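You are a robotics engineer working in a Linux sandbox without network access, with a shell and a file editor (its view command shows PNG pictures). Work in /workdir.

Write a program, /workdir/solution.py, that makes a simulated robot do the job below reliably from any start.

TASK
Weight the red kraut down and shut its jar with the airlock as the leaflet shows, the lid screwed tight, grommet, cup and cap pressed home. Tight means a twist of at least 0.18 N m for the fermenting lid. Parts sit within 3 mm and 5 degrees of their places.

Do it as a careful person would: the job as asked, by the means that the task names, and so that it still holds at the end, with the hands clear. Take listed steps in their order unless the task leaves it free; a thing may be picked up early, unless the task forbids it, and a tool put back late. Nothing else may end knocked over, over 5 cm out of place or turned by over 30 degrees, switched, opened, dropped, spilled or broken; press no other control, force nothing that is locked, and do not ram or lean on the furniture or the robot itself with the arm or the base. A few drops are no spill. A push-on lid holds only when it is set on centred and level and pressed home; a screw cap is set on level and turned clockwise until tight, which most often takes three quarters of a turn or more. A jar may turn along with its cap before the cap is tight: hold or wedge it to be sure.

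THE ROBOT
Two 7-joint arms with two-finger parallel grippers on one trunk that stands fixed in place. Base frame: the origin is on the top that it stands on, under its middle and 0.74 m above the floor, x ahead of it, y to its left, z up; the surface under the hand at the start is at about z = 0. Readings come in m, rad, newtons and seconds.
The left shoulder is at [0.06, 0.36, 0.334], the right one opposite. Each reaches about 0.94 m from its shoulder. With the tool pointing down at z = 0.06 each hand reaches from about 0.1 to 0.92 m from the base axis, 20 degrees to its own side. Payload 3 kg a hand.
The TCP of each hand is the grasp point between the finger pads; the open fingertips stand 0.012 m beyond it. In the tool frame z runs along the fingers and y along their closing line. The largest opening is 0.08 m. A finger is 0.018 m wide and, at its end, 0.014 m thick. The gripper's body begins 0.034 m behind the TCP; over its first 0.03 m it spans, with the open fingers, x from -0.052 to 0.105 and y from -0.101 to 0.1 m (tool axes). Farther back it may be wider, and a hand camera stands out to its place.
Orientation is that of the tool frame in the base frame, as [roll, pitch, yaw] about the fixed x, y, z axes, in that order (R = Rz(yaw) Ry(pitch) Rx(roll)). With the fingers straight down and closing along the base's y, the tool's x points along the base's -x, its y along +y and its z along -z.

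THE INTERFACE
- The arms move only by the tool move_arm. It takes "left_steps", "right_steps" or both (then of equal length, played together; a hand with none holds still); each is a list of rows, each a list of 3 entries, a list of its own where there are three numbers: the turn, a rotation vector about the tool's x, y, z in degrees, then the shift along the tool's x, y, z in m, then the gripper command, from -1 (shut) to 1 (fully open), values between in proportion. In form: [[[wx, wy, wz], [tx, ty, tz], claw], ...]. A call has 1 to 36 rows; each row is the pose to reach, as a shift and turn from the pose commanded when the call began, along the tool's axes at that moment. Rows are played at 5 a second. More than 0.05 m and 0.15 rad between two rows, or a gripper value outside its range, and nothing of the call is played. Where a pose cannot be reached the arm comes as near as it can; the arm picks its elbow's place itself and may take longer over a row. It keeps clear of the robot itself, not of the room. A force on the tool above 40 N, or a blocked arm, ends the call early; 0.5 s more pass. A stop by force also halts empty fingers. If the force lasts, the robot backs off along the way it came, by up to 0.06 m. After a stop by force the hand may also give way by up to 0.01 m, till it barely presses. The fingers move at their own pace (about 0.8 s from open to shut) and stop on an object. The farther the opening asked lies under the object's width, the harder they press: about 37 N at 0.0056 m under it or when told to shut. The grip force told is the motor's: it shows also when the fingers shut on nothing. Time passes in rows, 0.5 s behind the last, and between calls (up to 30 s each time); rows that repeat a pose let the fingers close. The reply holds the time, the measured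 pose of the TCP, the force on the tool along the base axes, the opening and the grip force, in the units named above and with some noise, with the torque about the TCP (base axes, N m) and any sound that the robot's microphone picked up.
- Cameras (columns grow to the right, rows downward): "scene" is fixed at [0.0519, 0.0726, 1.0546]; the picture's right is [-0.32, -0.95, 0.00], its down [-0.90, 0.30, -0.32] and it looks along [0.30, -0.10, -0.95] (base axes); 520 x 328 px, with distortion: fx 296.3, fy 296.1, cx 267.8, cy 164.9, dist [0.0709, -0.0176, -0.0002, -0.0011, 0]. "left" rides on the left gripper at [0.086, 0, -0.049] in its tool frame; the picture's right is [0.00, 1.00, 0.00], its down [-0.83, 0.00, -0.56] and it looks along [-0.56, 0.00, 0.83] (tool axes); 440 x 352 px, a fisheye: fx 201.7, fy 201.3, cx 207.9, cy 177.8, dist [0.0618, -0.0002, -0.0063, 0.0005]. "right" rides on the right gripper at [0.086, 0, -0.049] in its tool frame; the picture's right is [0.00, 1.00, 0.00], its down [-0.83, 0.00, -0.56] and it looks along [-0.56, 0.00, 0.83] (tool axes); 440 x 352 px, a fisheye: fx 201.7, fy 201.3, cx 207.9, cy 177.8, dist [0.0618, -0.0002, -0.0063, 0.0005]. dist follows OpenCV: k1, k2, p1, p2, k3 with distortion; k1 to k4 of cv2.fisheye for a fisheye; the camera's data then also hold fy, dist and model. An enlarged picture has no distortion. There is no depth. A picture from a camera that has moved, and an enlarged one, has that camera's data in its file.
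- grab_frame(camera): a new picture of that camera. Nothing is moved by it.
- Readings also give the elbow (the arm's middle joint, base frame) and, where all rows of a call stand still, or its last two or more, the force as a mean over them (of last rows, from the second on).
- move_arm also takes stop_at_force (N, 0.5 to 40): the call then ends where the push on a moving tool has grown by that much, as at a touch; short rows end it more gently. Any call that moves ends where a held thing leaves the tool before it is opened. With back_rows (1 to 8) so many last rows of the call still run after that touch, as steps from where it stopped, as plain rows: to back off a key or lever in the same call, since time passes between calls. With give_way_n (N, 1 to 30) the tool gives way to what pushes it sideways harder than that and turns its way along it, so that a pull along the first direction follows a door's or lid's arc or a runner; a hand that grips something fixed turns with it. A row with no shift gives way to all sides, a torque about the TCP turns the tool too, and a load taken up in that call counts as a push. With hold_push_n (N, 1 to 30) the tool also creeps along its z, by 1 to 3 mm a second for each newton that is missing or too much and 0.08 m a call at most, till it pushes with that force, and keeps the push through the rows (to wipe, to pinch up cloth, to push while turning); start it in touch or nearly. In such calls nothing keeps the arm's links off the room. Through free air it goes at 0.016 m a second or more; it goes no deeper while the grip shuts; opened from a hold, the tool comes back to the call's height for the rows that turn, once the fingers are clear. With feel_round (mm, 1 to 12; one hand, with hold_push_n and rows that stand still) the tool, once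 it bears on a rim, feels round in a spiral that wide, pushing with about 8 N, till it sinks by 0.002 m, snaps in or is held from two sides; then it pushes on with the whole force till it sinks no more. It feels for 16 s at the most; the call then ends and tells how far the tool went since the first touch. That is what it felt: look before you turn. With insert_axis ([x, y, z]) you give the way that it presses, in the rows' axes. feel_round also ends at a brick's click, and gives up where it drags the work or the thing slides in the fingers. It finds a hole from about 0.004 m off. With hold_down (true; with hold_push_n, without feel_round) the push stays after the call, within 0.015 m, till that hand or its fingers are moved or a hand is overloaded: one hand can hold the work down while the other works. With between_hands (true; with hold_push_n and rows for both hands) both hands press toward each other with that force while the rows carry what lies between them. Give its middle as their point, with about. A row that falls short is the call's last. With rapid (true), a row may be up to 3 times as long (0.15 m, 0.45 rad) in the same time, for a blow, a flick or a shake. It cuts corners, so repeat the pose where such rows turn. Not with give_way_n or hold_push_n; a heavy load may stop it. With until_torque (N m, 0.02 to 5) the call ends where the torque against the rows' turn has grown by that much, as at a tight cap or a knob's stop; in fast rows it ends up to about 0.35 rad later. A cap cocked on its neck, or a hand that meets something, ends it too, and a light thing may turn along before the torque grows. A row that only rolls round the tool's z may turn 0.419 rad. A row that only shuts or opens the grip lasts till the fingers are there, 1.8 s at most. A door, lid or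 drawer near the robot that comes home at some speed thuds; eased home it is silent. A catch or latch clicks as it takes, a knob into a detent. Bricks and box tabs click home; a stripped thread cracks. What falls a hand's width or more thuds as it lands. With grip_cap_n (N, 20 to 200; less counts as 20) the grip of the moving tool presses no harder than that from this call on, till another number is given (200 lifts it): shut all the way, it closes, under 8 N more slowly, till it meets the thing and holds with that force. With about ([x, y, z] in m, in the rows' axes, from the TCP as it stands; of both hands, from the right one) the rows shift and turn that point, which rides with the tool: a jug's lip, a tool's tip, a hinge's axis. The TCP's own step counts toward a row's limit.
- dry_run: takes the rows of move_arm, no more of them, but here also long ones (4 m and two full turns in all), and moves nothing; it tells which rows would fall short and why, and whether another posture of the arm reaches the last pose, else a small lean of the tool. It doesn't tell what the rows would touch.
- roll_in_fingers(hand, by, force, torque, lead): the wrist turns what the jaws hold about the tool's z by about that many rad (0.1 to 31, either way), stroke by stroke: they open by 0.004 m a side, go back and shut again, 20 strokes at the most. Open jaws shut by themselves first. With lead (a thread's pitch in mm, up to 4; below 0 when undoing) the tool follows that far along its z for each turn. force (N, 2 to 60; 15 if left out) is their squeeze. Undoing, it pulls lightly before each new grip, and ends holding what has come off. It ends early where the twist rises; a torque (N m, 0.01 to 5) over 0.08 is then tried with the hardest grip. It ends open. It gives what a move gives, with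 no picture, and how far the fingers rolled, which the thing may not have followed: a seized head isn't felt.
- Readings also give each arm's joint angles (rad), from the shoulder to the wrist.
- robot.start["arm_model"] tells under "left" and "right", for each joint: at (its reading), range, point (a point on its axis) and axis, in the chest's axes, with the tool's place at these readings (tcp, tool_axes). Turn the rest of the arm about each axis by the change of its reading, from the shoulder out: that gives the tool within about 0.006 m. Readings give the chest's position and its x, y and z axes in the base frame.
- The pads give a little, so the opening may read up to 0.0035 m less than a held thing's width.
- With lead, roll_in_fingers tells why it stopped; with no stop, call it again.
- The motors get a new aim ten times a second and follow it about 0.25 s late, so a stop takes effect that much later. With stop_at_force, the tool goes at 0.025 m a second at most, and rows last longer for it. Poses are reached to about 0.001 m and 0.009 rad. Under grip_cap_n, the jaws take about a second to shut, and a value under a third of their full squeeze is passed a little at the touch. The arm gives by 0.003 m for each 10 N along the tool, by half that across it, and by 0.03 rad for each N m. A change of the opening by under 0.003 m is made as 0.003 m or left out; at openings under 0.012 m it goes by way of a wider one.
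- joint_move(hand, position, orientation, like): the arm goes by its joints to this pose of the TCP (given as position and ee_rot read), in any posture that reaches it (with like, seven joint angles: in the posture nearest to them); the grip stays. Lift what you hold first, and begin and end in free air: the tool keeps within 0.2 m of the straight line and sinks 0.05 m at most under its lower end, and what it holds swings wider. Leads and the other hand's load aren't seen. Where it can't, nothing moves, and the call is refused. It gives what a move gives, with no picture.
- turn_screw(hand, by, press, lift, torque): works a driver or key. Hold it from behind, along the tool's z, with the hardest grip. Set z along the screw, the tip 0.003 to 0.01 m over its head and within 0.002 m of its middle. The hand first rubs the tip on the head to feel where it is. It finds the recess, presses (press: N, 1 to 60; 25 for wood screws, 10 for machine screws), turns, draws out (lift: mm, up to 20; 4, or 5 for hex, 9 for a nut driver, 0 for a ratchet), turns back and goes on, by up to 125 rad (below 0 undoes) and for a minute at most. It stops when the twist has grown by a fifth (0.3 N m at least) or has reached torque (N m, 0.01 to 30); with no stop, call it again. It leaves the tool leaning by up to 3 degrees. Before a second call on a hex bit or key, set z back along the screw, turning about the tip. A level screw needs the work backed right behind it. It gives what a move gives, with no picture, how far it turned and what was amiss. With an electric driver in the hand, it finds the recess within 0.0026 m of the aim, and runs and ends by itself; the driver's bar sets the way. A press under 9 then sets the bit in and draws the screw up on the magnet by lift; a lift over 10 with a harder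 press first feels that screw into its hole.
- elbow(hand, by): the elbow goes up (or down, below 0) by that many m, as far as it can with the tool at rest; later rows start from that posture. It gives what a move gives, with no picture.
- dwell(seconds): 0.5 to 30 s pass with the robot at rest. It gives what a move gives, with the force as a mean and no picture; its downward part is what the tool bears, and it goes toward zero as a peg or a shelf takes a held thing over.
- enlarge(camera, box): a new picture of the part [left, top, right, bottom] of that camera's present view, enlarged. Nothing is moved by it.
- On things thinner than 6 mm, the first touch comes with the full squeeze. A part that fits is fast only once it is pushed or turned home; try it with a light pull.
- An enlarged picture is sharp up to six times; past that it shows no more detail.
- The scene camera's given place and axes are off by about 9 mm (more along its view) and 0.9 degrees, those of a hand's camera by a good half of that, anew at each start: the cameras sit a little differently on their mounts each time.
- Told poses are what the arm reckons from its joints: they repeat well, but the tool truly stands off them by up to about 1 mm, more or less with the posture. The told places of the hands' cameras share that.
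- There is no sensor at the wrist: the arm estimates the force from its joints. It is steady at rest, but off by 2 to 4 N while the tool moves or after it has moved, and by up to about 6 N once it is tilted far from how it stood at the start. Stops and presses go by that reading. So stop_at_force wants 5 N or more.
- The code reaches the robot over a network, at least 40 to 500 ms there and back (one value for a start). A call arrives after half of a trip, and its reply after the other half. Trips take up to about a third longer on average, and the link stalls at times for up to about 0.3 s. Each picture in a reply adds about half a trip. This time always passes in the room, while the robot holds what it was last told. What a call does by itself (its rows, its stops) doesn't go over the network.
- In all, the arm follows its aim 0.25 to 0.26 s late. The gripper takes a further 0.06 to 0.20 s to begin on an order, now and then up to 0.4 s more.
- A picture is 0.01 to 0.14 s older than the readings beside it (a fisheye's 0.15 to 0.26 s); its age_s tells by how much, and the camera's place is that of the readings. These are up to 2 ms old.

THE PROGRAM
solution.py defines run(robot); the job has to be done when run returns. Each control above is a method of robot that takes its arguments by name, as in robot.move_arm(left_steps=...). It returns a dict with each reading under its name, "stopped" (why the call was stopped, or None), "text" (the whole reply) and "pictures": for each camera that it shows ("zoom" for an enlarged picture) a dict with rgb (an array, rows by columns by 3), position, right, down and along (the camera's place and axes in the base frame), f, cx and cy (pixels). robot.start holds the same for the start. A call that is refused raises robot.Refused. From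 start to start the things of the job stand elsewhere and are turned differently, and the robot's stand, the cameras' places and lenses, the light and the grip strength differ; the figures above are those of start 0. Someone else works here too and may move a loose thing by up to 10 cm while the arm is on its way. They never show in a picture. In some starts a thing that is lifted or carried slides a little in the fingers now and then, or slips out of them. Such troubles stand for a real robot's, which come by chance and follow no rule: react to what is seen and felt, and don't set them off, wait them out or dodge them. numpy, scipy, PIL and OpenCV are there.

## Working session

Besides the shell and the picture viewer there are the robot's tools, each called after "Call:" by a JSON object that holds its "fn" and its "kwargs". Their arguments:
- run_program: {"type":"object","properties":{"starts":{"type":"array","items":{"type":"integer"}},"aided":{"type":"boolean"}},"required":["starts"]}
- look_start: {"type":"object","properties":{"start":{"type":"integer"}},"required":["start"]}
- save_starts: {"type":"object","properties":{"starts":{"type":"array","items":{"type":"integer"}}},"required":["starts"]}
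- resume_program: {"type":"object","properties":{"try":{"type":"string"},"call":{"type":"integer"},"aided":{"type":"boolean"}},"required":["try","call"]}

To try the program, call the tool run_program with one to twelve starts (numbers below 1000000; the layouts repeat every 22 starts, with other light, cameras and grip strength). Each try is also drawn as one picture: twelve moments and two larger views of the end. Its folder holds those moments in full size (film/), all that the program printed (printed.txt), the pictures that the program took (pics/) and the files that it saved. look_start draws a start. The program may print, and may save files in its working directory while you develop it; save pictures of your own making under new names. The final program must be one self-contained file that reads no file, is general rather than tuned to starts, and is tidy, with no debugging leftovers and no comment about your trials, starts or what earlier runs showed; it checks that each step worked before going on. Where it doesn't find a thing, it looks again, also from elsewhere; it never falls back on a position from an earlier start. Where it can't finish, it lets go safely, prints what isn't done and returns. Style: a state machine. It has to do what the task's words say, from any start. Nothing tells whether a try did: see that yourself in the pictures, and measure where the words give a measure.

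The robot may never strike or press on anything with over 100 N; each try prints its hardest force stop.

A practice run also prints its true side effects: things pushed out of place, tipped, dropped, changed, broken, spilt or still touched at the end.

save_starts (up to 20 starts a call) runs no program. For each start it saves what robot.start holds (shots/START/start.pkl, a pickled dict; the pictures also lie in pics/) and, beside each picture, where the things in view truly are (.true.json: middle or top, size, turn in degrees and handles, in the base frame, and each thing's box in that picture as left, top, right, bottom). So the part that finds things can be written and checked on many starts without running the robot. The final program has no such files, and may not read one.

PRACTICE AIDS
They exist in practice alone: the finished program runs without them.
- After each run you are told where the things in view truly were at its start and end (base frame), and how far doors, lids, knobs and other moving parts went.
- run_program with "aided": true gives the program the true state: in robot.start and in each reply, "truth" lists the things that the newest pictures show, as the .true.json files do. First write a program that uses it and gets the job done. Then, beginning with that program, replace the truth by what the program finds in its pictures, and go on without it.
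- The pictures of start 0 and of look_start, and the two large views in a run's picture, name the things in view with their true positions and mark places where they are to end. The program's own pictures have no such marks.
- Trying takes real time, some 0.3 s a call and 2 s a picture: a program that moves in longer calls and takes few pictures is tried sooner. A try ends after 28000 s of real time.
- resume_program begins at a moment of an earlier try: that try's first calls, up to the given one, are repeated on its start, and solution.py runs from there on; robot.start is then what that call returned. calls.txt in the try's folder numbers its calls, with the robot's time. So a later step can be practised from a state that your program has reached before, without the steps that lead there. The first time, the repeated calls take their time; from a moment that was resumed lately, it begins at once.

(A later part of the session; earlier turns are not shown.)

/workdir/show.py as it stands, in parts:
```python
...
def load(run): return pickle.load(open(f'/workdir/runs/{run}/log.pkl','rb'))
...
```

```bash
cd /workdir && sed -n '/def screw/,/def take_knob/p' src_bak_025/p7_job.py; for s in 3 14 4 7 8 10 11 12 0 17 1 2; do echo "$s: $(awk '/== screw/{f=1} /== check/{f=0} f' runs/026_start$s/log.txt | grep -c 'c0 grip_cap_n=40') regrips; $(awk '/== screw/{f=1} /== check/{f=0} f' runs/026_start$s/log.txt | grep -c 'out of reach') oor; $(awk '/== screw/{f=1} /== check/{f=0} f' runs/026_start$s/log.txt | grep -c 'until_torque') strokes; $(grep -A1 '== screw' runs/026_start$s/log.txt | grep join | cut -c1-20,100-200|tr '\n' ' ')"; done; awk '/== screw/{f=1} f' runs/026_start8/log.txt | sed -n '44,62p' | cut -c1-330
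```

```text
    def screw(self):
        """Screws the lid on by its knob, pressing down so that the jar cannot turn along.

        It is tight once the twist has risen twice in a row; if it is not down by then, it is undone again."""
        hand, self.width = self.hand, self.step.width
        self.touch_down(LID_TOP, self.width + 2 * PLAY)
        rises = turned = 0
        for stroke in range(14):
            if stroke == 0 or hand.posture[6] > hand.arm.high[6] - 1.9:
                self.take_knob()
            hand.bear(16)
            before = hand.posture[6]
            stopped = hand.roll(87, 2.5, PITCH, until_torque=TWIST)["stopped"] or ""
            rises, turned = rises + 1 if "torque grew" in stopped else 0, turned + hand.posture[6] - before
            if rises == 2:
                break
        self.fast = rises == 2 and self.felt_above_seat(LID_TOP) < 0.002
        hand.set_opening(self.width + 2 * PLAY)
        if rises == 2 and not self.fast:
            hand.call("roll_in_fingers", hand=hand.side, by=-turned - 1, force=35, lead=-PITCH / MM)
            hand.aim, self.checks = hand.tool, self.CHECKS
            hand.set_opening(self.width + 2 * PLAY)
        hand.rise(0.04)
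        hand.set_opening(OPEN)
        return self.check

    def take_knob(self):
3: 11 regrips; 11 oor; 13 strokes;   #295 t453 l join pw79.9 g0 dq 0.11 q[ 0.5 -0.   0.4  2.5  0.   0.7  0.1]  
14: 7 regrips; 6 oor; 10 strokes;   #259 t338 l join p16 w79.8 g0 dq 0.02 q[ 0.9  0.1  0.3  2.4 -0.   0.7 -0.6]  
4: 3 regrips; 52 oor; 65 strokes;   #290 t371 l join pw79.7 g0 dq 0.02 q[ 0.6 -0.2  0.4  2.6  0.1  0.7 -2.7]    #422 t527 l join pw80.0 g0 dq 0.08 q[ 0.7 -0.1  0.4  2.6  0.1  0.7 -1.9]    #558 t702 l join p79.7 g0 dq 0.02 q[ 0.6 -0.1  0.5  2.6  0.1  0.7 -1.4]  
7: 7 regrips; 6 oor; 9 strokes;   #274 t456 l join p80.0 g0 dq 0.03 q[ 0.5 -0.1  0.5  2.6  0.1  0.7 -0.7]  
8: 3 regrips; 56 oor; 67 strokes;   #255 t341 l join pw79.6 g0 dq 0.02 q[ 0.8 -0.2  0.4  2.7  0.1  0.7 -1.5]    #381 t508 l join pw80.0 g0 dq 0.03 q[ 0.8 -0.2  0.4  2.7  0.1  0.6 -3.1]    #509 t666 l join p80.0 g0 dq 0.01 q[ 0.8 -0.2  0.4  2.7  0.1  0.6 -1.8]  
10: 3 regrips; 55 oor; 63 strokes;   #290 t372 l join pw80.0 g0 dq 0.14 q[ 0.5 -0.1  0.4  2.6  0.1  0.7 -1.8]    #414 t534 l join p80.0 g0 dq 0.04 q[ 0.5 -0.1  0.4  2.6  0.1  0.7 -1.5]    #560 t722 l join p80.0 g0 dq 0.09 q[ 0.6 -0.   0.3  2.5  0.   0.7 -0.5]  
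11: 4 regrips; 86 oor; 94 strokes;   #276 t407 l join pw80.0 g0 dq 0.00 q[ 0.5 -0.2  0.5  2.7  0.2  0.7 -2.8]    #405 t581 l join pw80.0 g0 dq 0.03 q[ 0.7 -0.2  0.3  2.7  0.1  0.6 -2.5]    #537 t758 l join p80.0 g0 dq 0.01 q[ 0.6 -0.2  0.3  2.7  0.1  0.6 -2.8]    #685 t961 l join pw80.0 g0 dq 0.00 q[ 0.3 -0.2  0.7  2.7  0.2  0.6 -1.3]  
12: 3 regrips; 57 oor; 65 strokes;   #272 t365 l join p0 g0 dq 0.00 q[ 0.4 -0.3  0.6  2.8  0.3  0.7 -1.9]    #402 t535 l join p80.0 g0 dq 0.02 q[ 0.8 -0.3  0.2  2.8  0.1  0.6 -3. ]    #533 t694 l join p80.0 g0 dq 0.01 q[ 0.7 -0.3  0.4  2.8  0.2  0.6 -1. ]  
0: 2 regrips; 58 oor; 60 strokes;   #262 t348 l join pw80.0 g0 dq 0.03 q[ 0.8 -0.2  0.4  2.6  0.1  0.7 -3.1]    #391 t503 l join p80.0 g0 dq 0.02 q[ 0.8 -0.2  0.5  2.7  0.2  0.7 -3.1]  
17: 4 regrips; 82 oor; 94 strokes;   #258 t382 l join p79.7 g0 dq 0.02 q[ 0.7 -0.2  0.5  2.7  0.2  0.7 -2.6]    #386 t566 l join p w79.7 g0 dq 0.03 q[ 0.7 -0.2  0.4  2.7  0.1  0.6 -2.6]    #514 t741 l join p w79.4 g0 dq 0.01 q[ 0.9 -0.2  0.2  2.7  0.   0.6 -2.9]    #651 t927 l join p w79.9 g0 dq 0.01 q[ 0.6 -0.2  0.5  2.7  0.1  0.6 -1.9]  
1: 7 regrips; 7 oor; 10 strokes;   #285 t450 l join p w79.9 g0 dq 0.07 q[ 0.6 -0.1  0.5  2.5  0.1  0.7  0.8]  
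2: 6 regrips; 86 oor; 103 strokes;   #261 t388 l join pw79.6 g0 dq 0.02 q[ 0.9 -0.2  0.3  2.7  0.1  0.6 -3.1]    #388 t560 l join pw79.9 g0 dq 0.01 q[ 0.9 -0.2  0.3  2.7  0.1  0.6 -2.8]    #517 t739 l join pw79.9 g0 dq 0.02 q[ 0.9 -0.2  0.4  2.7  0.1  0.6 -2.3]    #641 t917 l join p79.9 g0 dq 0.03 q[ 0.8 -0.2  0.4  2.7  0.2  0.6 -2.3]    #699 t1011 l join 6 w79.9 g0 dq 0.02 q[ 0.8 -0.2  0.5  2.7  0.2  0.6 -2.3]    #758 t1093 l join  w79.9 g0 dq 0.01 q[ 0.8 -0.2  0.4  2.6  0.1  0.7 -2.2]  
  #352 t472 l move 35r [ 0.  0. 87.] [0. 0. 1.] c0 until_torque=0.27 -> [209.9 -16.5 144.3] F[-12.6   8.3  21.5] Tz-0.05 w46.4 g36 left hand out of reach, approached as far as the arm can: row 2 (row 2: joint 2, 7 at its end (1 is at the shoulder); short by 0.001 m and 0.087 rad)
  #354 t474 l move 1r [ 0. -0.  0.] [-0.  -0.  -1.4] c0 -> [210.9 -16.6 144.6] F[-12.2   8.3  16.8] Tz-0.07 w46.4 g36 
  #356 t476 l move 35r [ 0.  0. 87.] [0. 0. 1.] c0 until_torque=0.27 -> [211.2 -16.4 144.6] F[-11.1   9.   16.9] Tz-0.07 w46.4 g35 left hand out of reach, approached as far as the arm can: row 2 (row 2: joint 2, 7 at its end (1 is at the shoulder); short by 0.001 m and 0.087 rad)
  #359 t479 l move 1r [-0.  0.  0.] [-0.   0.  -0.6] c0 -> [211.8 -16.2 144.5] F[-10.5   9.7  16.8] Tz-0.07 w46.4 g36 
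  #360 t480 l move 35r [ 0.  0. 87.] [0. 0. 1.] c0 until_torque=0.27 -> [211.9 -16.  144.7] F[-9.6 10.  16.9] Tz-0.06 w46.4 g35 left hand out of reach, approached as far as the arm can: row 2 (row 2: joint 2, 7 at its end (1 is at the shoulder); short by 0.001 m and 0.087 rad)
  #363 t483 l move 35r [ 0.  0. 87.] [0. 0. 1.] c0 until_torque=0.27 -> [212.2 -15.7 144.5] F[-3.  12.3 15.4] Tz-0.08 w46.4 g35 left hand out of reach, approached as far as the arm can: row 2 (row 2: joint 2, 7 at its end (1 is at the shoulder); short by 0.003 m and 0.087 rad)
  #366 t486 l move 35r [ 0.  0. 87.] [0. 0. 1.] c0 until_torque=0.27 -> [212.5 -16.6 144.8] F[ 0.8 12.  16.4] Tz-0.13 w46.4 g36 left hand out of reach, approached as far as the arm can: row 2 (row 2: joint 2, 7 at its end (1 is at the shoulder); short by 0.001 m and 0.087 rad)
  #367 t489 l move 3r [ 0. -0.  0.] [0. 0. 0.] c62 -> [212.8 -15.5 144.5] F[-1.1  1.9 -0.5] Tz0.02 w62.6 g0 
  #368 t490 l move 3r [ 0. -0.  0.] [ -0.  -0. -40.] c62 -> [210.7 -18.6 178.6] F[-0.4  0.5  0.5] Tz-0.15 w62.6 g0 
  #369 t492 l move 3r [ 0. -0.  0.] [0. 0. 0.] c80 -> [210.8 -18.6 178.3] F[-0.5  0.5  0.3] Tz-0.16 w80.0 g0 
== check lid cpu49 
  #370 t493 l join position=[0.301, 0.025, 0.359] -> [301.5  24.8 359. ] F[-0.8  1.   0.5] Tz-0.17 w80.0 g0 dq 0.07 q[ 2.2 -1.1 -0.9  2.6 -1.1  1.4 -3. ] 
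  #371 t495 l join position=[0.271, 0.033, 0.434] -> [271.6  32.7 433.9] F[ 1.2  1.6 -1. ] Tz-0.16 w80.0 g0 dq 0.06 q[ 1.7 -0.8 -0.4  2.6 -0.9  1.3 -2.3] 
  #372 t498 l join position=[0.182, -0.027, 0.22] -> [182.2 -26.7 219.4] F[ 0.1 -0.2  1.1] Tz0.12 w80.0 g0 dq 0.01 q[ 0.9 -0.2  0.5  2.6 -0.4  0.9 -0.9] 
  #376 t502 l join position=[0.195, -0.029, 0.219] -> [195.4 -28.5 219.1] F[-0.3  0.6 -0.2] Tz-0.03 w80.0 g0 dq 0.01 q[ 1.  -0.2  0.3  2.6 -0.2  0.9 -2.1] 
  #377 t504 l join position=[0.214, -0.033, 0.222] -> [213.6 -32.9 221.9] F[-0.9  1.4 -0.9] Tz-0.08 w80.0 g0 dq 0.01 q[ 1.1 -0.2  0.1  2.6  0.   0.8 -3.3] 
   F46 measure lid v[66, 68] foot [212.5 -15.4 112.3] tilt 0.2 moved [ 6.  -0.1 -3.1] 0.2deg q0.87 o0.96 err [-0.4 -0.4  0.3] tilt 0 
   F47 measure jar v[67, 69] foot [212.5 -16.4   0. ] tilt 0.2 moved [ 6.  -0.1  0. ] 0.2deg q0.60 o0.00 err [-0.4 -1.7  0. ] tilt 0 
   SITS lid True above seat 3.3 off jar [-0.  1.] tilt 0.2
```

```bash
cd /workdir && sed -n '/def take_knob/,/setbacks and the end/p' src_bak_025/p7_job.py; awk '/== screw/{f=1} f' runs/025_start5/log.txt | head -48 | ./sq 210;  python3 - <<'E'
import pickle, numpy as np
s=pickle.load(open('shots/0/start.pkl','rb'))
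for side in ('left','right'): m=s['arm_model'][side]; print(side, m['axis'][6], m['tool_axes'])
E
```

```text
    def take_knob(self):
        """Winds the wrist back, and grips the lid's knob with the fingertips resting on the lid."""
        hand = self.hand
        hand.set_opening(self.width + 2 * PLAY)
        hand.rise(0.009)
        hand.roll(np.degrees(hand.arm.low[6] + 0.55 - hand.posture[6]), 20)
        hand.line(shift(-UP * 0.014) @ hand.aim, 0.003, stop_at_force=5)
        hand.set_opening(0, grip_cap_n=40)
        if not self.gripped():
            raise Setback("the fingers did not close on its knob")

    # ------------------------------------------------------------ setbacks and the end
== screw lid cpu55 
 #279 t377 r join -> [218.1 24.5 197. ] F[-1.6 0.9 1.3] Tz0.08 w79.9 g0 
 F49 measure lid v[72] foot [218.7 23.8 114.9] tilt 0.0 moved [ 0.2 -0.1 -0.1] 0.0deg q0.78 o0.85 err [-0.3 -0.2 -0.1] tilt 0 
 #283 t381 r move 3r c62 -> [218.2 23.5 196.9] F[-0.3 0.1 1.3] Tz0.02 w61.9 g0 
 #284 t382 r move 1r [ 0. 0.2 24. ] c62 -> [218. 23.7 173.3] F[-1.4 -0.5 0.1] Tz0.08 w61.9 g0 
 #286 t384 r move 1r [0.4 0.3 0.4] c62 -> [219.2 23.7 172.5] F[-1.7 -0.1 0.5] Tz0.05 w61.9 g0 
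 #288 t388 r move 12r [-0.4 -0.3 33.6] c62 stop_at_force=6 -> [218.9 24.3 146.8] F[0.8 2. 0.8] Tz-0.01 w61.9 g0 TOUCH r11
 #289 t389 r move 3r c62 -> [218.9 24.3 146.8] F[0.7 1.4 0.7] Tz-0.04 w61.9 g0 
 #290 t390 r move 1r [-0. -0. -9.] c62 -> [217.6 24.1 155.6] F[0.4 0.1 0.1] Tz-0.09 w61.9 g0 
 #291 t391 r move 1r [-0. -0. -2.9] c62 -> [218.8 24.1 155.4] F[-0.1 0. 0.8] Tz-0.15 w61.9 g0 
 #292 t392 r move 5r [ 0. 0. 14.] c62 stop_at_force=5 -> [218.7 24.3 146.8] F[ 0.5 -0.6 2. ] Tz0.06 w61.9 g0 TOUCH r5
 #293 t394 r move 3r c0 grip_cap_n=40 -> [218.8 24.2 146.8] F[ 0.3 -0.3 1.4] Tz0.04 w47.3 g34 
 #294 t395 r move 1r [0. 0. 4.4] c0 -> [218.9 24.3 146.8] F[-1.9 -4.7 13. ] Tz0.05 w47.3 g34 
 #296 t404 r move 35r [ 0. 0. 87.] [0. 0. 1.] c0 -> [219.4 23.9 145.5] F[ 1.6 -4.3 13.7] Tz0.05 w47.3 g34 
 #297 t405 r move 1r [ 0. -0. 0.7] c0 -> [219.4 23.9 145.5] F[ 1.6 -4.5 13.9] Tz0.05 w47.3 g35 
 #299 t413 r move 35r [ 0. 0. 87.] [0. 0. 1.] c0 -> [218.6 23.6 144.5] F[-2.7 -5.4 14.8] Tz0.08 w47.3 g34 
 #300 t414 r move 1r [-0. -0. 0.4] c0 -> [218.6 23.7 144.5] F[-2.7 -5.3 14.8] Tz0.09 w47.3 g34 
 #302 t423 r move 35r [ 0. 0. 87.] [0. 0. 1.] c0 -> [218.4 24.2 143.7] F[-2.5 -6.8 17.8] Tz0.15 w47.3 g34 
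 #303 t425 r move 3r c62 -> [218.4 24.1 143.7] F[0.8 0.9 1.6] Tz0.00 w62.3 g0 
 #304 t426 r move 1r [ 0. -0. -9.] c62 -> [218.3 24.4 146.7] F[-1. -0.2 0.4] Tz-0.18 w62.3 g0 
 #305 t429 r move 14r [ -0. -0. -262.1] c62 -> [218.6 24.3 147.2] F[-0.7 0.4 1.3] Tz-0.12 w62.3 g0 
 #306 t431 r move 5r [ 0. 0. 14.] c62 stop_at_force=5 -> [218.5 24.3 143.6] F[ 0.5 -0.2 0.7] Tz0.01 w62.3 g0 TOUCH r3
 #307 t432 r move 3r c0 grip_cap_n=40 -> [218.7 24.2 143.7] F[-0.5 0.1 0.5] Tz-0.02 w47.9 g34 
 #308 t433 r move 1r [0. 0. 4.7] c0 -> [218.7 24.2 143.6] F[-2.9 -5.4 14.7] Tz0.00 w47.9 g34 
 #310 t443 r move 35r [ 0. 0. 87.] [0. 0. 1.] c0 -> [218.7 24.5 142.7] F[-1.3 -0.1 13.7] Tz-0.14 w47.9 g34 
 #311 t444 r move 1r [ 0. -0. 0.7] c0 -> [218.7 24.5 142.7] F[-1.8 0. 14. ] Tz-0.06 w47.9 g34 
 #313 t457 r move 35r [ 0. 0. 87.] [0. 0. 1.] c0 -> [219. 24.7 141.6] F[-0.5 -0.3 13. ] Tz-0.03 w47.9 g34 
 #314 t458 r move 1r [-0. -0. 0.9] c0 -> [219. 24.7 141.6] F[-0.4 -1.6 15.5] Tz-0.11 w47.9 g34 
 #316 t468 r move 35r [ 0. 0. 87.] [0. 0. 1.] c0 -> [219.2 24.4 140.9] F[ 0.9 -5.7 15.9] Tz-0.06 w47.9 g34 
 #317 t470 r move 3r c62 -> [219.2 24.4 140.9] F[0. 0.3 1. ] Tz-0.01 w61.9 g0 
 #318 t471 r move 1r [ 0. -0. -9.] c62 -> [218.3 24.2 143.1] F[-0.3 -0.2 1. ] Tz-0.09 w61.9 g0 
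 #319 t474 r move 14r [ -0. -0. -261.2] c62 -> [218.8 24.3 142.9] F[-0.1 0.6 0.4] Tz-0.03 w61.9 g0 
 #320 t475 r move 5r [ 0. 0. 14.] c62 stop_at_force=5 -> [218.7 24.4 140.7] F[-0.1 0.2 0.5] Tz-0.07 w61.9 g0 TOUCH r3
 #321 t477 r move 3r c0 grip_cap_n=40 -> [218.8 24.3 140.7] F[-0.2 0.3 0.4] Tz-0.03 w47.7 g34 
 #322 t478 r move 1r [0. 0. 4.7] c0 -> [218.8 24.4 140.7] F[-2.5 -5.2 14.8] Tz-0.03 w47.7 g34 
 #324 t482 r move 35r [ 0. 0. 87.] [0. 0. 1.] c0 -> [218.5 24.4 140.4] F[-1.7 -1.4 1.3] Tz-0.08 w47.7 g34 TORQUE r12
 #325 t483 r move 1r [-0. 0. 4.4] c0 -> [218.5 24.4 140.4] F[-2.3 -5.3 11.7] Tz-0.18 w47.7 g34 
 #327 t486 r move 35r [ 0. 0. 87.] [0. 0. 1.] c0 -> [218.5 24.4 140.4] F[-0.5 -0.3 1.9] Tz0.01 w47.7 g34 TORQUE r2
 FELT -0.6
 #328 t487 r move 3r c62 -> [218.6 24.4 140.5] F[0.7 0.2 0.8] Tz-0.13 w61.7 g0 
 #329 t488 r move 3r [ 0.2 -0.1 -40. ] c62 -> [218.1 24.5 180.6] F[-0.2 0.5 -0.4] Tz-0.18 w61.7 g0 
 #330 t490 r move 3r c80 -> [218.2 24.5 180.7] F[-0.3 0.6 -0.2] Tz-0.18 w79.7 g0 
== check lid cpu55 
 #331 t493 r join -> [243.9 18. 194.6] F[ 0.1 -0.7 1.2] Tz-0.19 w79.7 g0 
 #332 t496 r join -> [256.2 22.3 223.4] F[-1.2 -0.3 -1.2] Tz-0.19 w79.7 g0 
 #336 t501 r join -> [243. 20.1 222.3] F[-0.1 -1.1 0.3] Tz-0.21 w79.7 g0 
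 #337 t503 r join -> [229.1 19.3 230.6] F[0. 0.9 0.3] Tz-0.15 w79.7 g0 
 F50 measure lid v[73, 75] foot [218.7 24.5 108.7] tilt 0.1 moved [ 0. 0.7 -6.2] 0.1deg q0.81 o0.91 err [-0.3 -0.5 0.7] tilt 0 
left [-0.0006, -0.0003, 1.0] [[-1.0, 0.0001, -0.0006], [0.0001, 1.0, 0.0003], [0.0006, 0.0003, -1.0]]
right [0.0002, -0.0001, -1.0] [[-1.0, 0.0005, -0.0002], [0.0005, 1.0, -0.0001], [0.0002, -0.0001, -1.0]]
```

```bash
cd /workdir && grep -n "^== \|SITS\|FELT" runs/026_start0/log.txt | sed -n '20,80p' | cut -c1-130; awk '/== note lid/{f=1} f' runs/026_start0/log.txt | ./sq 230 | head -50
```

```text
142:== press seal cpu34 
152:   FELT 0.5
155:== check seal cpu34 
161:   SITS seal True above seat 0.7 off jar [0.4 1. ] tilt 0.1
162:== find lid cpu35 
176:== pick lid cpu42 
185:== examine lid cpu45 
187:== set_on lid cpu45 
203:== check lid cpu46 
209:   SITS lid True above seat 6.7 off jar [-0.1  0.7] tilt 0.1
210:== screw lid cpu47 
266:== check lid cpu48 
273:   SITS lid True above seat 5.8 off jar [-0.4  0.4] tilt 0.0
274:== screw lid cpu49 
331:== check lid cpu49 
338:   SITS lid True above seat 4.8 off jar [-1.5  2.1] tilt 0.2
339:== note lid cpu50 it does not sit as it should
340:== recover lid cpu50 
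343:== find lid cpu50 
352:   SITS lid True above seat 4.5 off jar [-1.4  2.5] tilt 0.1
353:== pick lid cpu52 
362:== examine lid cpu56 
364:== set_on lid cpu56 
367:== note lid cpu57 the jar is not found
368:== recover lid cpu57 
370:== examine lid cpu57 
372:== set_on lid cpu57 
375:== note lid cpu57 the jar is not found
376:== recover lid cpu57 
378:== examine lid cpu57 
380:== set_on lid cpu57 
383:== note lid cpu57 the jar is not found
384:== recover lid cpu57 
386:== examine lid cpu57 
388:== set_on lid cpu57 
391:== note lid cpu58 the jar is not found
392:== recover lid cpu58 
394:== set_aside lid cpu58 
396:== note lid cpu58 the left arm was stopped: stopped (left hand): the force on the tool passed its limit at 41 N (the readings 
397:== recover lid cpu58 
399:== examine lid cpu58 
401:== set_on lid cpu59 
404:== note lid cpu59 the jar is not found
405:== recover lid cpu59 
407:== examine lid cpu59 
409:== set_on lid cpu59 
412:== note lid cpu59 the jar is not found
413:== recover lid cpu59 
415:== examine lid cpu59 
417:== set_on lid cpu59 
421:== note lid cpu60 the jar is not found
422:== recover lid cpu60 
424:== set_aside lid cpu60 
431:== note lid cpu61 joint_move was refused: it found no way there; nothing moved
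432:== recover lid cpu61 
434:== examine lid cpu61 
436:== set_on lid cpu61 
439:== note lid cpu61 the jar is not found
440:== recover lid cpu61 
442:== examine lid cpu61 
444:== set_on lid cpu61 
== note lid cpu50 it does not sit as it should
== recover lid cpu50 
 #522 t658 l move 5r [ -5.2 0. -59.8] c80 -> [206.9 -42.5 287.4] F[-1.2 0.9 -2.9] Tz-0.28 w80.0 g0 
 #523 t659 l move 3r c80 -> [207. -42.4 287. ] F[-1.1 1. -2.6] Tz-0.28 w80.0 g0 
== find lid cpu50 
 #524 t662 l join -> [207.6 -39.8 286.9] F[-1.3 0.9 -1.6] Tz-0.28 w80.0 g0 
 #525 t665 l join -> [203.1 -38.3 294.5] F[-0.4 0.2 0.4] Tz-0.35 w80.0 g0 
 F51 measure jar v[75] FAILED foot [199.2 -26.3 0. ] tilt 0.0 moved 0.0deg q0.17 o0.00 err [ 1.2 -2.3 0. ] tilt 0 
 F52 identify lid v[75] foot [198. -24.1 114.5] tilt 1.3 moved [ 1. -1.6 5. ] 1.3deg q0.83 o0.93 err [-0.4 0.2 2.5] tilt 0 margin 364
 #528 t671 l join -> [205.9 -40. 255.1] F[-0.4 0.2 -0.7] Tz-0.18 w80.0 g0 
 #529 t674 l join -> [210.8 -34.1 228.8] F[-0.3 1.1 -0.7] Tz-0.10 w80.0 g0 
 F53 identify lid v[76, 75] foot [197.8 -23.8 113.5] tilt 0.1 moved [ 0.2 0. -1. ] 0.1deg q0.83 o0.95 err [-0.3 0.2 1.5] tilt 0 margin 895
 SITS lid True above seat 4.5 off jar [-1.4 2.5] tilt 0.1
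== pick lid cpu52 
 #533 t682 l join -> [197.7 -24. 218.1] F[-0.6 -1.5 -0.4] Tz-0.14 w80.0 g0 
 #535 t684 l move 3r c55 -> [197.7 -24.1 218.1] F[-0.6 -1.5 -0.6] Tz-0.13 w55.0 g0 
 F54 measure lid v[78] foot [197.5 -23.9 113.2] tilt 0.2 moved [-0.3 -0.1 -0.3] 0.3deg q0.80 o0.92 err [-0.5 0.1 1.2] tilt 0 
 #538 t686 l move 2r [-0.1 -0.3 0. ] [ 0.1 0. 40.3] c55 -> [197.5 -24. 178.3] F[-1.3 0.6 0.6] Tz-0.03 w55.0 g0 
 #540 t689 l move 6r [ 0. 0. 30.] c55 stop_at_force=8 -> [196.9 -24.1 147.9] F[ 0.3 0.3 -0.6] Tz0.09 w55.0 g0 
 #541 t690 l move 3r c0 grip_cap_n=35 -> [196.9 -24.1 147.9] F[ 0.1 0.5 -0.6] Tz0.09 w47.4 g37 
 #542 t692 l move 4r [ -0.1 -0. -20. ] c0 -> [196.9 -23.3 167.9] F[ -1.4 1.2 -17.4] Tz-0.09 w47.4 g37 
 #543 t693 l move 4r [ -0.2 -0. -50. ] c0 -> [197. -24. 218.2] F[ -1.5 -0.2 -17. ] Tz-0.19 w47.4 g36 
== examine lid cpu56 
 F55 measure lid v[79] foot [197.9 -24.1 183.1] tilt 0.1 moved [ 0.2 -0.1 -0.1] 0.2deg q0.78 o0.79 err [-0. -0.1 1.1] tilt 0 
== set_on lid cpu56 
 #546 t697 l join -> [172.3 59.1 184.1] F[ -0.2 0.5 -17.1] Tz-0.01 w47.4 g37 
 F56 measure jar v[80] FAILED foot [199.2 -26.3 0. ] tilt 0.0 moved 0.0deg q0.13 o0.00 err [ 26.2 -85.3 -36. ] tilt 0 
== note lid cpu57 the jar is not found
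== recover lid cpu57 
 #550 t700 l move 5r [ -0.1 0.1 -60. ] c0 -> [172.4 59.4 245.1] F[ -1. -1.1 -18.5] Tz-0.21 w47.4 g37 
== examine lid cpu57 
 F57 measure lid v[81] foot [172.7 59. 209.7] tilt 0.4 moved [-0.2 -0. -0.1] 0.2deg q0.76 o0.84 err [-0.2 0. 0.7] tilt 0 
== set_on lid cpu57 
 #553 t703 l join -> [218.6 60.5 184.7] F[ 0.3 0.9 -15.3] Tz-0.07 w47.4 g37 
 F58 measure jar v[82] FAILED foot [199.2 -26.3 0. ] tilt 0.0 moved 0.0deg q0.09 o0.00 err [-19.8 -86.3 -37. ] tilt 0 
== note lid cpu57 the jar is not found
== recover lid cpu57 
 #557 t706 l move 5r [ -0.1 -0.2 -60. ] c0 -> [218.4 60.9 245.1] F[ -0.7 -0.3 -17.8] Tz-0.10 w47.4 g36 
== examine lid cpu57 
 F59 measure lid v[83] foot [218.7 60.2 210. ] tilt 0.1 moved [ 0.2 -0. 0.1] 0.3deg q0.83 o0.82 err [-0.3 0.3 1. ] tilt 0 
== set_on lid cpu57 
 #560 t709 l join -> [195.2 62.6 184.6] F[ 0.4 0.4 -14.9] Tz-0.13 w47.4 g37 
 F60 measure jar v[84] FAILED foot [199.2 -26.3 0. ] tilt 0.0 moved 0.0deg q0.14 o0.00 err [ 3.2 -88.3 -37. ] tilt 0 
== note lid cpu57 the jar is not found
== recover lid cpu57 
 #564 t713 l move 5r [ -0.2 0. -60. ] c0 -> [194.8 62.8 244.8] F[ -0.8 2.4 -18.4] Tz-0.26 w47.4 g37 
== examine lid cpu57 
 F61 measure lid v[85] foot [195.2 62.1 209.7] tilt 0.0 moved [-0. -0.1 -0.1] 0.1deg q0.78 o0.82 err [0.2 0.1 0.7] tilt 0 
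== set_on lid cpu57 
 #567 t715 l join -> [172.3 58.4 185. ] F[ -2.1 0.1 -15.5] Tz-0.01 w47.4 g37 
```

```bash
cd /workdir && for s in 1 2; do echo "--- $s"; awk '/== set_on grommet/{f=1} f' runs/026_start$s/log.txt | ./sq 200 | grep -v " join " | head -42; done
```

```text
--- 1
== set_on grommet cpu70 
 #412 left joint_move REFUSED it slipped out of the fingers [0.73, 0.39, 0.52, 1.97, -0.14, 0.8, -0.3] [0.55, -0.05, 0.68, 2.51, 0.04, 0.67, -1.42]
== note grommet cpu70 it slipped out of the fingers
== recover grommet cpu70 
 #413 left move_arm 5r [ -3.5 -4.4 -59.7] c24 REFUSED it slipped out of the fingers [0.73, 0.39, 0.52, 1.98, -0.14, 0.8, -0.31] 0
== note grommet cpu70 it slipped out of the fingers
== recover grommet cpu70 
 #414 left move_arm 4r [ -3.7 -4.4 -59.7] c24 REFUSED it slipped out of the fingers [0.71, 0.32, 0.55, 1.95, -0.1, 0.88, -0.33] 0
== note grommet cpu70 it slipped out of the fingers
== recover grommet cpu70 
 #415 t696 l move 4r [ -3.5 -4.4 -59.7] c24 -> [ 259.7 -219.1 345.9] F[ 1.1 0. -2.1] Tz-0.32 w24.5 g5 
== examine grommet cpu70 
 F55 measure grommet v[85] foot [ 257.9 -220.6 323.7] tilt 5.7 moved [-0. -0.1 -0.1] 0.1deg q0.87 o0.57 err [-0.3 0. -0.4] tilt 6 
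== set_on grommet cpu71 
 #418 left joint_move REFUSED it slipped out of the fingers [0.68, 0.2, 0.58, 1.82, -0.02, 1.12, -0.37] [1.17, 0.04, 0.02, 2.41, -0.01, 0.7, -0.89]
== note grommet cpu71 it slipped out of the fingers
== recover grommet cpu71 
== set_aside grommet cpu71 
 #422 t708 l move 13r [ 1. -0. 60.] c24 stop_at_force=6 -> [ 239.4 -180.6 32.6] F[ 0.6 1. -1.4] Tz-0.03 w24.5 g4 
 LETGO above seat -128.6 off jar [ -33.1 -139.3] tilt 1.4 lean 1
 #423 t710 l move 3r c35 grip_cap_n=200 -> [ 239.3 -180.5 32.4] F[ 0.6 1. -1.3] Tz-0.04 w34.7 g0 
 #424 t712 l move 4r [ -0. 0. -25.] c35 -> [ 239.7 -180.8 56.9] F[-0.1 0.6 -1.5] Tz-0.15 w34.7 g0 
 #425 t713 l move 4r [ -1. 0. -60.] c35 -> [ 239.2 -180.8 117.2] F[ 0.6 1. -2. ] Tz-0.26 w34.7 g0 
 #426 t715 l move 3r c80 -> [ 239.4 -180.7 117.3] F[ 0.4 1.5 -1.6] Tz-0.16 w79.6 g0 
== find grommet cpu71 
 F56 identify grommet v[92] foot [ 237.4 -181.3 9.5] tilt 8.9 moved [-4.3 0.2 -5.5] 8.9deg q0.84 o0.57 err [-0.1 0. -0.6] tilt 0 margin 86
 F57 identify grommet v[93, 92] foot [ 240.1 -180.7 11.5] tilt 1.4 moved [1.2 0.3 2. ] 1.4deg q0.75 o0.65 err [0.9 0.5 1.5] tilt 0 margin 120
== pick grommet cpu88 
 #454 t777 l move 3r c35 -> [ 238.4 -178.9 103.2] F[ 0.5 1.2 -1.4] Tz-0.17 w34.7 g0 
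 F58 measure grommet v[95] foot [ 239.3 -181.2 10.4] tilt 0.7 moved [-0.8 -0.5 -1. ] 0.7deg q0.85 o0.90 err [ 0.2 -0.1 0.4] tilt 0 
 #457 t780 l move 2r [-0.5 -0.5 -0. ] [ 0.7 0.4 41. ] c35 -> [ 238.7 -180.5 62.7] F[ 0. 0.1 -1.2] Tz-0.02 w34.7 g0 
 #459 t784 l move 6r [ 0. -0. 30.] c35 stop_at_force=8 -> [ 239.3 -180.1 32.5] F[ 0.8 1.1 -0.7] Tz0.11 w34.7 g0 
 #460 t786 l move 3r c24 grip_cap_n=20 -> [ 239.4 -180.1 32.2] F[ 0.9 1.1 -0.7] Tz0.12 w25.5 g3 
 #461 t787 l move 5r [ 0.2 -0.1 -20. ] c24 -> [ 239.1 -180.8 52.1] F[-0.8 0.2 -1. ] Tz-0.10 w25.5 g3 
 #462 t789 l move 4r [ 0.5 -0.2 -50. ] c24 -> [ 239.1 -180.1 102.4] F[ 0.4 0.2 -1.8] Tz-0.04 w25.5 g3 
== examine grommet cpu93 
 F59 measure grommet v[96] foot [ 239.1 -179.8 80.1] tilt 0.2 moved [-0.4 1.2 -0.5] 0.7deg q0.86 o0.87 err [0.1 1.1 0.1] tilt 0 
== set_on grommet cpu93 
 F60 measure lid v[98] foot [273.3 -41.2 109.1] tilt 0.0 moved [ 0.4 -0.2 0.1] 0.0deg q0.95 o0.97 err [0.3 0.8 1.1] tilt 0 
 #470 t798 l move 3r [-0. 0. 0.1] [65.2 -0.1 13.8] c24 -> [273.9 -40.9 183.3] F[-0.2 0.2 -0.4] Tz0.04 w26.5 g7 
 F61 measure grommet v[99] foot [274.2 -41. 160.8] tilt 0.4 moved [ 0.4 -0.4 -0.2] 0.2deg q0.92 o0.82 err [ 0.1 1. -0.2] tilt 0 
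 F62 measure lid v[98, 100] foot [273.3 -41.2 109.1] tilt 0.1 moved [-0. -0. 0.1] 0.1deg q0.82 o0.95 err [0.3 0.8 1.1] tilt 0 
--- 2
== set_on grommet cpu63 
 F73 measure lid v[108] foot [205.7 -14.4 109.3] tilt 0.0 moved [-1.5 -0.5 0.3] 0.0deg q0.91 o0.96 err [-0.3 -0.4 1.3] tilt 0 
 #824 t1191 l move 3r [ 0. -0. -0.1] [64.8 -1.5 13.2] c24 -> [205.9 -14.5 185.2] F[-0.7 -1.8 -0.6] Tz-0.14 w25.8 g6 
 F74 measure grommet v[109] foot [206. -14.4 160.2] tilt 0.3 moved [-0. -0.1 -0.1] 0.0deg q0.89 o0.93 err [0. 0.6 0.2] tilt 0 
 F75 measure lid v[108, 110] foot [205.7 -14.4 109.2] tilt 0.1 moved [0. 0. 0.2] 0.1deg q0.76 o0.95 err [-0.3 -0.4 1.2] tilt 0 
 #828 t1194 l move 1r [0.1 0.1 7.9] c24 -> [206.4 -14.8 177.9] F[ 0. -1.3 0.6] Tz-0.12 w26.9 g10 
 #830 t1197 l move 6r [-0. 0. 0.1] [-0.1 0.1 17. ] c24 stop_at_force=7 -> [206.5 -14.9 171.5] F[-0.3 -1.1 0.9] Tz0.00 w26.9 g11 TOUCH r4
== note grommet cpu64 it does not go down to its seat
== recover grommet cpu64 
 #831 t1199 l move 4r [ 0.2 -0.2 -60. ] c24 -> [205.4 -14.4 232.2] F[-0.7 -0.4 -0.2] Tz-0.21 w26.9 g12 
== examine grommet cpu64 
 F76 measure grommet v[111] foot [205.6 -14. 207.2] tilt 0.3 moved [ 0. -0. 0.2] 0.3deg q0.83 o0.96 err [0.5 1. 0.2] tilt 0 
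== set_on grommet cpu64 
 F77 measure lid v[113] foot [206.2 -14.2 109.3] tilt 0.1 moved [0.5 0.1 0.3] 0.1deg q0.88 o0.96 err [ 0.2 -0.3 1.3] tilt 0 
 #839 t1206 l move 3r [64.8 0.5 13.5] c24 -> [206. -14.1 185. ] F[-1.3 -1. 0.1] Tz0.12 w26.9 g11 
 F78 measure grommet v[114] foot [206.1 -14.1 160.6] tilt 0.2 moved [-0.1 0.1 0. ] 0.1deg q0.87 o0.92 err [ 0.1 -0.1 0.6] tilt 0 
 F79 measure lid v[113, 115] foot [206.1 -14.2 109.1] tilt 0.1 moved [-0.1 0. 0.1] 0.1deg q0.80 o0.94 err [ 0.1 -0.2 1.1] tilt 0 
 #843 t1209 l move 1r [-0.1 -0. -0.1] [-0.1 -0. 8. ] c24 -> [206.4 -14.9 177.1] F[-1.3 -0.3 0.2] Tz0.10 w26.9 g11 
 #845 t1213 l move 6r [-0.1 0. 17. ] c24 stop_at_force=7 -> [206. -14.8 164.9] F[-0.8 -1. 0.4] Tz-0.01 w26.9 g11 TOUCH r6
 LETGO above seat 1.3 off jar [-0.4 -0.2] tilt 0.2 lean 1
 #846 t1214 l move 3r c35 grip_cap_n=200 -> [206. -14.8 164.8] F[-0.7 -1.1 0.3] Tz-0.01 w34.7 g0 
 #847 t1216 l move 4r [ 0. 0. -25.] c35 -> [206.2 -14.8 189.6] F[-1.1 0. -0.6] Tz-0.15 w34.7 g0 
 #848 t1218 l move 5r [ 0.4 -0. -60. ] c35 -> [206.4 -14.6 249.2] F[-0.3 -1.1 0.4] Tz-0.15 w34.7 g0 
 #849 t1220 l move 3r c80 -> [206.5 -14.7 249.1] F[-0.4 -1.1 0.4] Tz-0.15 w79.9 g0 
== check grommet cpu64 
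 F80 measure grommet v[116, 118] foot [206.2 -14.4 139.7] tilt 0.3 moved [ 0. -0.2 -0.5] 0.3deg q0.87 o0.85 err [ 0.1 0.6 -0.3] tilt 0 
 F81 measure lid v[117, 119] foot [206.2 -14.3 109. ] tilt 0.1 moved [ 0.1 -0.1 0. ] 0.1deg q0.80 o0.97 err [ 0.2 -0.3 1. ] tilt 0 
 SITS grommet True above seat 0.7 off jar [-0. -0.1] tilt 0.3
== press grommet cpu65 
 F82 measure grommet v[120] foot [206.2 -14.6 139.8] tilt 0.3 moved [ 0. -0.2 0. ] 0.0deg q0.93 o0.88 err [ 0.1 0.4 -0.2] tilt 0 
 #864 t1241 l move 3r c12 -> [206.3 -14.4 221.6] F[ 0.1 -2.1 0.1] Tz0.11 w11.6 g0 
 #865 t1242 l move 2r [-0.2 0. 44. ] c12 -> [205.6 -14.7 177.7] F[-0.2 -0.8 0.7] Tz-0.05 w11.6 g0 
 #867 t1245 l move 5r [-0. 0. 14.] c12 stop_at_force=6 -> [205.6 -14.9 171.3] F[ 0. -0.5 1.3] Tz0.00 w11.6 g0 heard: snap | TOUCH r4
 #868 t1247 l move 9r c12 hold_push_n=8 -> [205.8 -15.1 170.8] F[-0.8 1.4 7.6] Tz-0.12 w11.6 g1 
 #869 t1250 l move 9r c12 hold_push_n=14 -> [206.2 -15.1 170.9] F[-1.4 4.2 14.7] Tz-0.14 w11.6 g0 
 #870 t1252 l move 9r c12 hold_push_n=20 -> [206.4 -15.1 170.9] F[-2. 5.5 19.4] Tz-0.11 w11.6 g0 
 #871 t1255 l move 9r c12 hold_push_n=26 -> [206.5 -15.1 170.9] F[-1.7 5.8 26.2] Tz-0.14 w11.6 g0 
 #872 left move_arm 9r c12 hold_push_n=31 REFUSED move_arm was refused: 31 is not a number from 1 to 30 [0.64, -0.16, 0.58, 2.71, 0.16, 0.57, -0.49] 0
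== note grommet cpu65 move_arm was refused: 31 is not a number from 1 to 30
== recover grommet cpu65 
 #873 t1258 l move 3r c35 grip_cap_n=200 -> [206.5 -15. 170.9] F[-0.3 -1.5 1.3] Tz0.03 w34.7 g0 
 #874 t1260 l move 4r [ 0. -0. -60.] c35 -> [206.4 -14.4 222. ] F[-0.4 -1. 0.1] Tz0.01 w34.7 g0 
```

```bash
cd /workdir && awk '/== find grommet/{f=1} f' runs/026_start1/log.txt | ./sq 200 | grep -v " join " | head -16; echo ---- ; grep -n "^== \|SITS\|FELT\|LETGO" runs/026_start17/log.txt | awk '/find grommet/{f=1} f' | cut -c1-150 | head -60
```

```text
== find grommet cpu62 
 F49 identify grommet v[80] foot [ 330.8 -307.3 2.4] tilt 7.1 moved [ 2.9 0.8 -12.6] 7.1deg q0.88 o0.60 err [ 1.6 2.3 -7.7] tilt 0 margin 107
 F50 identify grommet v[81, 80] foot [ 327.6 -309.2 10.6] tilt 0.5 moved [-2. -1.5 8.3] 0.5deg q0.81 o0.67 err [-0.4 0.7 0.6] tilt 0 margin 180
 F51 identify cup v[80, 82] foot [ 452.9 -284.3 27.8] tilt 90.1 moved [ 18.9 -26.3 35.8] 90.1deg q0.81 o0.94 err [0. 0.4 0.7] tilt 90 margin 419
 F52 identify cap v[80, 82] foot [ 427.6 -323.1 9.2] tilt 1.3 moved [-0.4 0.9 -3.8] 1.3deg q0.96 o0.86 err [ 0.5 0.7 -1.8] tilt 0 margin 117
== pick grommet cpu66 
 #400 t675 l move 3r c35 -> [ 327.7 -309.9 102.2] F[-0.6 1.2 -0.2] Tz0.05 w35.4 g0 
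 F53 measure grommet v[83] foot [ 328.1 -309.8 10.3] tilt 0.1 moved [ 0.5 -0.6 -0.3] 0.3deg q0.92 o0.83 err [0.1 0.2 0.3] tilt 0 
 #403 t678 l move 2r [ 0.1 -0.3 0. ] [-0.5 -0.1 40.3] c35 -> [ 327.6 -310.5 62.1] F[-0.3 2.3 -0.8] Tz0.05 w35.4 g0 
 #405 t681 l move 6r [ 0. 0. 30.] c35 stop_at_force=8 -> [ 328.1 -310.6 32.1] F[ 0. 0.7 -0.6] Tz-0.08 w35.4 g0 
 #406 t683 l move 3r c24 grip_cap_n=20 -> [ 328.1 -310.6 32.1] F[ 0. 0.6 -0.5] Tz-0.07 w24.5 g5 stopped in row 3 (left hand): the held thing left the tool
 #407 left move_arm 4r [ 0.1 0.1 -20. ] c24 REFUSED it slipped out of the fingers [0.95, 0.98, 0.31, 1.4, -0.35, 0.83, 0.85] 0
== note grommet cpu70 it slipped out of the fingers
== recover grommet cpu70 
 #408 t686 l move 4r [ 0.3 0.2 -60. ] c24 -> [ 328.7 -310.5 112.3] F[ 0.4 1.1 -1.5] Tz-0.09 w24.5 g5 
== examine grommet cpu70 
----
440:== find grommet cpu52 
446:== pick grommet cpu55 
457:== examine grommet cpu57 
459:== set_aside grommet cpu57 
463:   LETGO above seat -103.5 off jar [  26.9 -234.9] tilt 106.5 lean 31
468:== find grommet cpu58 
478:== pick grommet cpu61 
488:== examine grommet cpu66 
490:== set_on grommet cpu66 
498:   LETGO above seat -0.4 off jar [ 0.  -0.1] tilt 0.5 lean 72
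503:== check grommet cpu66 
509:   SITS grommet True above seat 0.4 off jar [0.1 0. ] tilt 0.5
510:== press grommet cpu67 
521:== note grommet cpu67 move_arm was refused: 31 is not a number from 1 to 30
522:== recover grommet cpu67 
526:== find grommet cpu67 
536:   SITS grommet True above seat -0.5 off jar [ 0.1 -0.6] tilt 0.2
537:== check grommet cpu71 
544:   SITS grommet True above seat 0.1 off jar [ 0.1 -0.1] tilt 0.3
545:== press grommet cpu71 
557:== note grommet cpu71 move_arm was refused: 31 is not a number from 1 to 30
558:== recover grommet cpu71 
562:== find grommet cpu71 
568:   SITS grommet False above seat 0.2 off jar [ 3.5 -1.2] tilt 12.1
569:== pick grommet cpu75 
577:== note grommet cpu80 it slipped out of the fingers
578:== recover grommet cpu80 
582:== find grommet cpu80 
589:   SITS grommet True above seat -0.6 off jar [-0.6  2. ] tilt 0.3
590:== check grommet cpu83 
597:   SITS grommet True above seat -0.0 off jar [ 0.1 -0. ] tilt 0.4
598:== press grommet cpu84 
613:== note grommet cpu84 move_arm was refused: 31 is not a number from 1 to 30
614:== recover grommet cpu84 
618:== find grommet cpu84 
625:   SITS grommet True above seat -0.2 off jar [0.1 0.1] tilt 0.4
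626:== check grommet cpu87 
633:   SITS grommet True above seat 0.1 off jar [0.1 0. ] tilt 0.4
634:== press grommet cpu88 
645:== note grommet cpu88 move_arm was refused: 31 is not a number from 1 to 30
646:== recover grommet cpu88 
650:== find grommet cpu88 
712:== note grommet cpu132 no camera can be aimed at the grommet
713:== recover grommet cpu132 
716:== find grommet cpu132 
747:== note grommet cpu155 no camera can be aimed at the grommet
748:== recover grommet cpu155 
751:== find grommet cpu155 
820:   SITS grommet True above seat 1.2 off jar [-0.9  0.3] tilt 0.6
821:== check grommet cpu196 
826:   SITS grommet True above seat 0.7 off jar [-0.  -0.1] tilt 0.3
827:== note grommet cpu197 it does not sit as it should
828:== recover grommet cpu197 
831:== find grommet cpu197 
838:   SITS grommet True above seat 1.3 off jar [ 0.2 -0.7] tilt 0.8
839:== pick grommet cpu200 
850:== note grommet cpu205 it slipped out of the fingers
851:== recover grommet cpu205 
855:== find grommet cpu205 
905:== note grommet cpu253 no camera can be aimed at the grommet
```

```bash
cd /workdir && for s in 3 14; do grep -B6 -A3 "arm was stopped" runs/026_start$s/log.txt | cut -c1-260 | head -24; echo; done; grep -B8 "fingers met something" runs/026_start12/log.txt | ./sq 200 | head -40
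```

```text
   FELT -0.2
  #423 t678 l move 3r [0. 0. 0.] [0. 0. 0.] c62 -> [348.2  -4.7 140.8] F[-1.1 -0.5 -0.9] Tz-0.22 w61.7 g0 
  #424 t679 l move 3r [0. 0. 0.] [  0.3   0.  -40. ] c62 -> [348.1  -4.3 181.2] F[-0.3  0.1 -0.2] Tz-0.36 w61.7 g0 
  #425 t680 l move 3r [0. 0. 0.] [0. 0. 0.] c80 -> [348.2  -4.3 180.9] F[-0.4  0.  -0.1] Tz-0.37 w79.7 g0 
== check lid cpu51 
  #426 t682 l join position=[0.407, 0.217, 0.087] -> [365.3  36.4 148.2] F[-2.5 -0.4  3.7] Tz-0.28 w79.4 g0 dq 1.21 q[ 2.3  0.7 -1.4  2.4  0.9  1.   1. ] stopped (left hand): the force on the tool passed its limit at 56 N (the readings are from after the stop)
== note lid cpu51 the left arm was stopped: stopped (left hand): the force on the tool passed its limit at 56 N (the readings are from after the stop); the commanded pose is now the measured one
== recover lid cpu51 
  #427 t684 l move 4r [0. 0. 0.] [ -1.4   8.2 -59.4] c80 -> [365.4  35.4 209.2] F[-1.8 -0.9 -1. ] Tz-0.20 w79.7 g0 
  #428 t686 l move 3r [0. 0. 0.] [0. 0. 0.] c80 -> [365.4  35.5 208.8] F[-2.3 -0.5 -0.9] Tz-0.21 w79.7 g0 

   FELT -0.2
  #355 t505 l move 3r [0. 0. 0.] [0. 0. 0.] c62 -> [ 257.6 -108.6  140.8] F[ 0.   0.  -1.2] Tz0.13 w61.9 g0 
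  #356 t506 l move 3r [0. 0. 0.] [  0.1  -0.  -40. ] c62 -> [ 257.7 -108.5  180.7] F[ 1.  -1.3 -1.5] Tz0.06 w61.9 g0 
  #357 t508 l move 3r [0. 0. 0.] [0. 0. 0.] c80 -> [ 257.7 -108.5  180.4] F[ 1.  -1.2 -1.5] Tz0.07 w79.8 g0 
== check lid cpu47 
  #358 t509 l join position=[0.237, -0.12, 0.128] -> [ 261.2 -107.8  147.2] F[ 0.3 -0.6 -0.6] Tz0.12 w79.8 g0 dq 0.33 q[ 2.2  0.5 -1.   2.3  0.5  0.8  1. ] stopped (left hand): the force on the tool passed its limit at 63 N (the readings are from after the sto
== note lid cpu47 the left arm was stopped: stopped (left hand): the force on the tool passed its limit at 63 N (the readings are from after the stop); the commanded pose is now the measured one
== recover lid cpu47 
  #359 t511 l move 5r [0. 0. 0.] [  0.    6.7 -59.6] c80 -> [ 261.5 -108.7  207.6] F[-1.2 -0.7 -2.3] Tz0.11 w79.8 g0 
  #360 t512 l move 3r [0. 0. 0.] [0. 0. 0.] c80 -> [ 261.4 -108.7  207.6] F[-1.1 -0.7 -2.2] Tz0.10 w79.8 g0 

 F94 identify cap v[138, 137] foot [379.8 -74.9 10.4] tilt 0.4 moved [ 0.3 -0.4 -2.3] 0.4deg q0.97 o0.83 err [ 0.7 0.2 -0.6] tilt 0 margin 117
 F95 identify cup's stand v[137, 139] foot [ 377. -137.1 24. ] tilt 174.8 moved [ 0.6 -8.6 9. ] 174.8deg q0.64 o0.49 margin 2
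== pick cap cpu92 
 #800 t1081 l join -> [379.4 -74.3 98.2] F[-0.3 1.1 -1.2] Tz0.04 w79.7 g0 
 #802 t1082 l move 3r c49 -> [379.5 -74.4 98.1] F[-0.4 0.9 -1.1] Tz0.04 w48.6 g0 
 F96 measure cap v[140] foot [379.5 -74.9 9.9] tilt 0.6 moved [-0.3 -0. -0.5] 0.3deg q0.97 o0.73 err [ 0.5 0.2 -1.1] tilt 0 
 #805 t1085 l move 2r [ 0.3 -0.2 -0. ] [ 0.1 -0.1 40.5] c49 -> [378.8 -74.7 58.2] F[-0.7 0.3 -1.4] Tz0.08 w48.6 g0 
 #807 t1088 l move 7r [ 0. 0. 30.] c49 stop_at_force=8 -> [380.5 -77.8 31.8] F[ 0.4 1.1 -2. ] Tz-0.12 w48.6 g0 the left forearm leant on something, up to 29 N
== note cap cpu95 the fingers met something on the way
--
 #818 t1110 l join -> [ 361.4 -103.6 115.1] F[ 1. 0.7 -0.9] Tz0.08 w79.7 g0 hardest press of base, trunk or arm so far: 31 N
 #819 t1113 l join -> [379.3 -74.8 98.5] F[-0.4 1.1 0. ] Tz0.12 w79.7 g0 hardest press of base, trunk or arm so far: 31 N
 #821 t1114 l move 3r c49 -> [379.3 -74.8 98.4] F[-0.3 1.1 -0.2] Tz0.12 w48.6 g0 hardest press of base, trunk or arm so far: 31 N
 #822 dwell hardest press of base, trunk or arm so far: 31 N
 F99 measure cap v[144] foot [379.6 -74.3 10.1] tilt 0.5 moved [ 0.2 0.1 -0.4] 0.4deg q0.97 o0.94 err [ 0.6 0.6 -0.9] tilt 0 
 #824 t1117 l move 2r [-0.2 -0.3 0. ] [ 0.2 -0.3 40.4] c49 -> [379.3 -75.4 57.9] F[ 0.4 0. -1.3] Tz0.07 w48.6 g0 hardest press of base, trunk or arm so far: 31 N
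 #825 dwell hardest press of base, trunk or arm so far: 31 N
 #826 t1120 l move 6r [ 0. -0. 30.] c49 stop_at_force=8 -> [380.2 -79.7 35.3] F[-0.1 0.5 -0.2] Tz-0.09 w48.6 g0 the left forearm leant on something, up to 43 N | hardest press of base, trunk or arm so
== note cap cpu101 the fingers met something on the way
--
 #838 t1145 l join -> [405.9 -60.9 97.4] F[0.9 0.9 0.1] Tz-0.06 w79.7 g0 hardest press of base, trunk or arm so far: 42 N
 #839 t1147 l join -> [379. -74.5 97.8] F[ 0.8 1. -0.3] Tz-0.02 w79.7 g0 hardest press of base, trunk or arm so far: 42 N
 #841 t1149 l move 3r c49 -> [379.1 -74.5 97.8] F[ 0.9 1. -0.2] Tz-0.03 w48.6 g0 hardest press of base, trunk or arm so far: 42 N
 #842 dwell hardest press of base, trunk or arm so far: 42 N
 F102 measure cap v[148] foot [379.7 -74.2 10.1] tilt 0.4 moved [ 0.2 0.4 -0.1] 0.4deg q0.98 o0.92 err [ 0.8 0.7 -0.9] tilt 0 
 #844 t1151 l move 2r [-0.1 -0.4 0. ] [ 0.1 -0.4 40.1] c49 -> [379.4 -74.9 57.6] F[-0.3 0.3 0.4] Tz-0.02 w48.6 g0 hardest press of base, trunk or arm so far: 42 N
 #845 dwell hardest press of base, trunk or arm so far: 42 N
 #846 t1154 l move 6r [-0. 0. 30.] c49 stop_at_force=8 -> [380.7 -78.4 33. ] F[-0.1 1.1 -0.7] Tz0.13 w48.6 g0 the left forearm leant on something, up to 45 N | hardest press of base, trunk or arm so f
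== note cap cpu107 the fingers met something on the way
```

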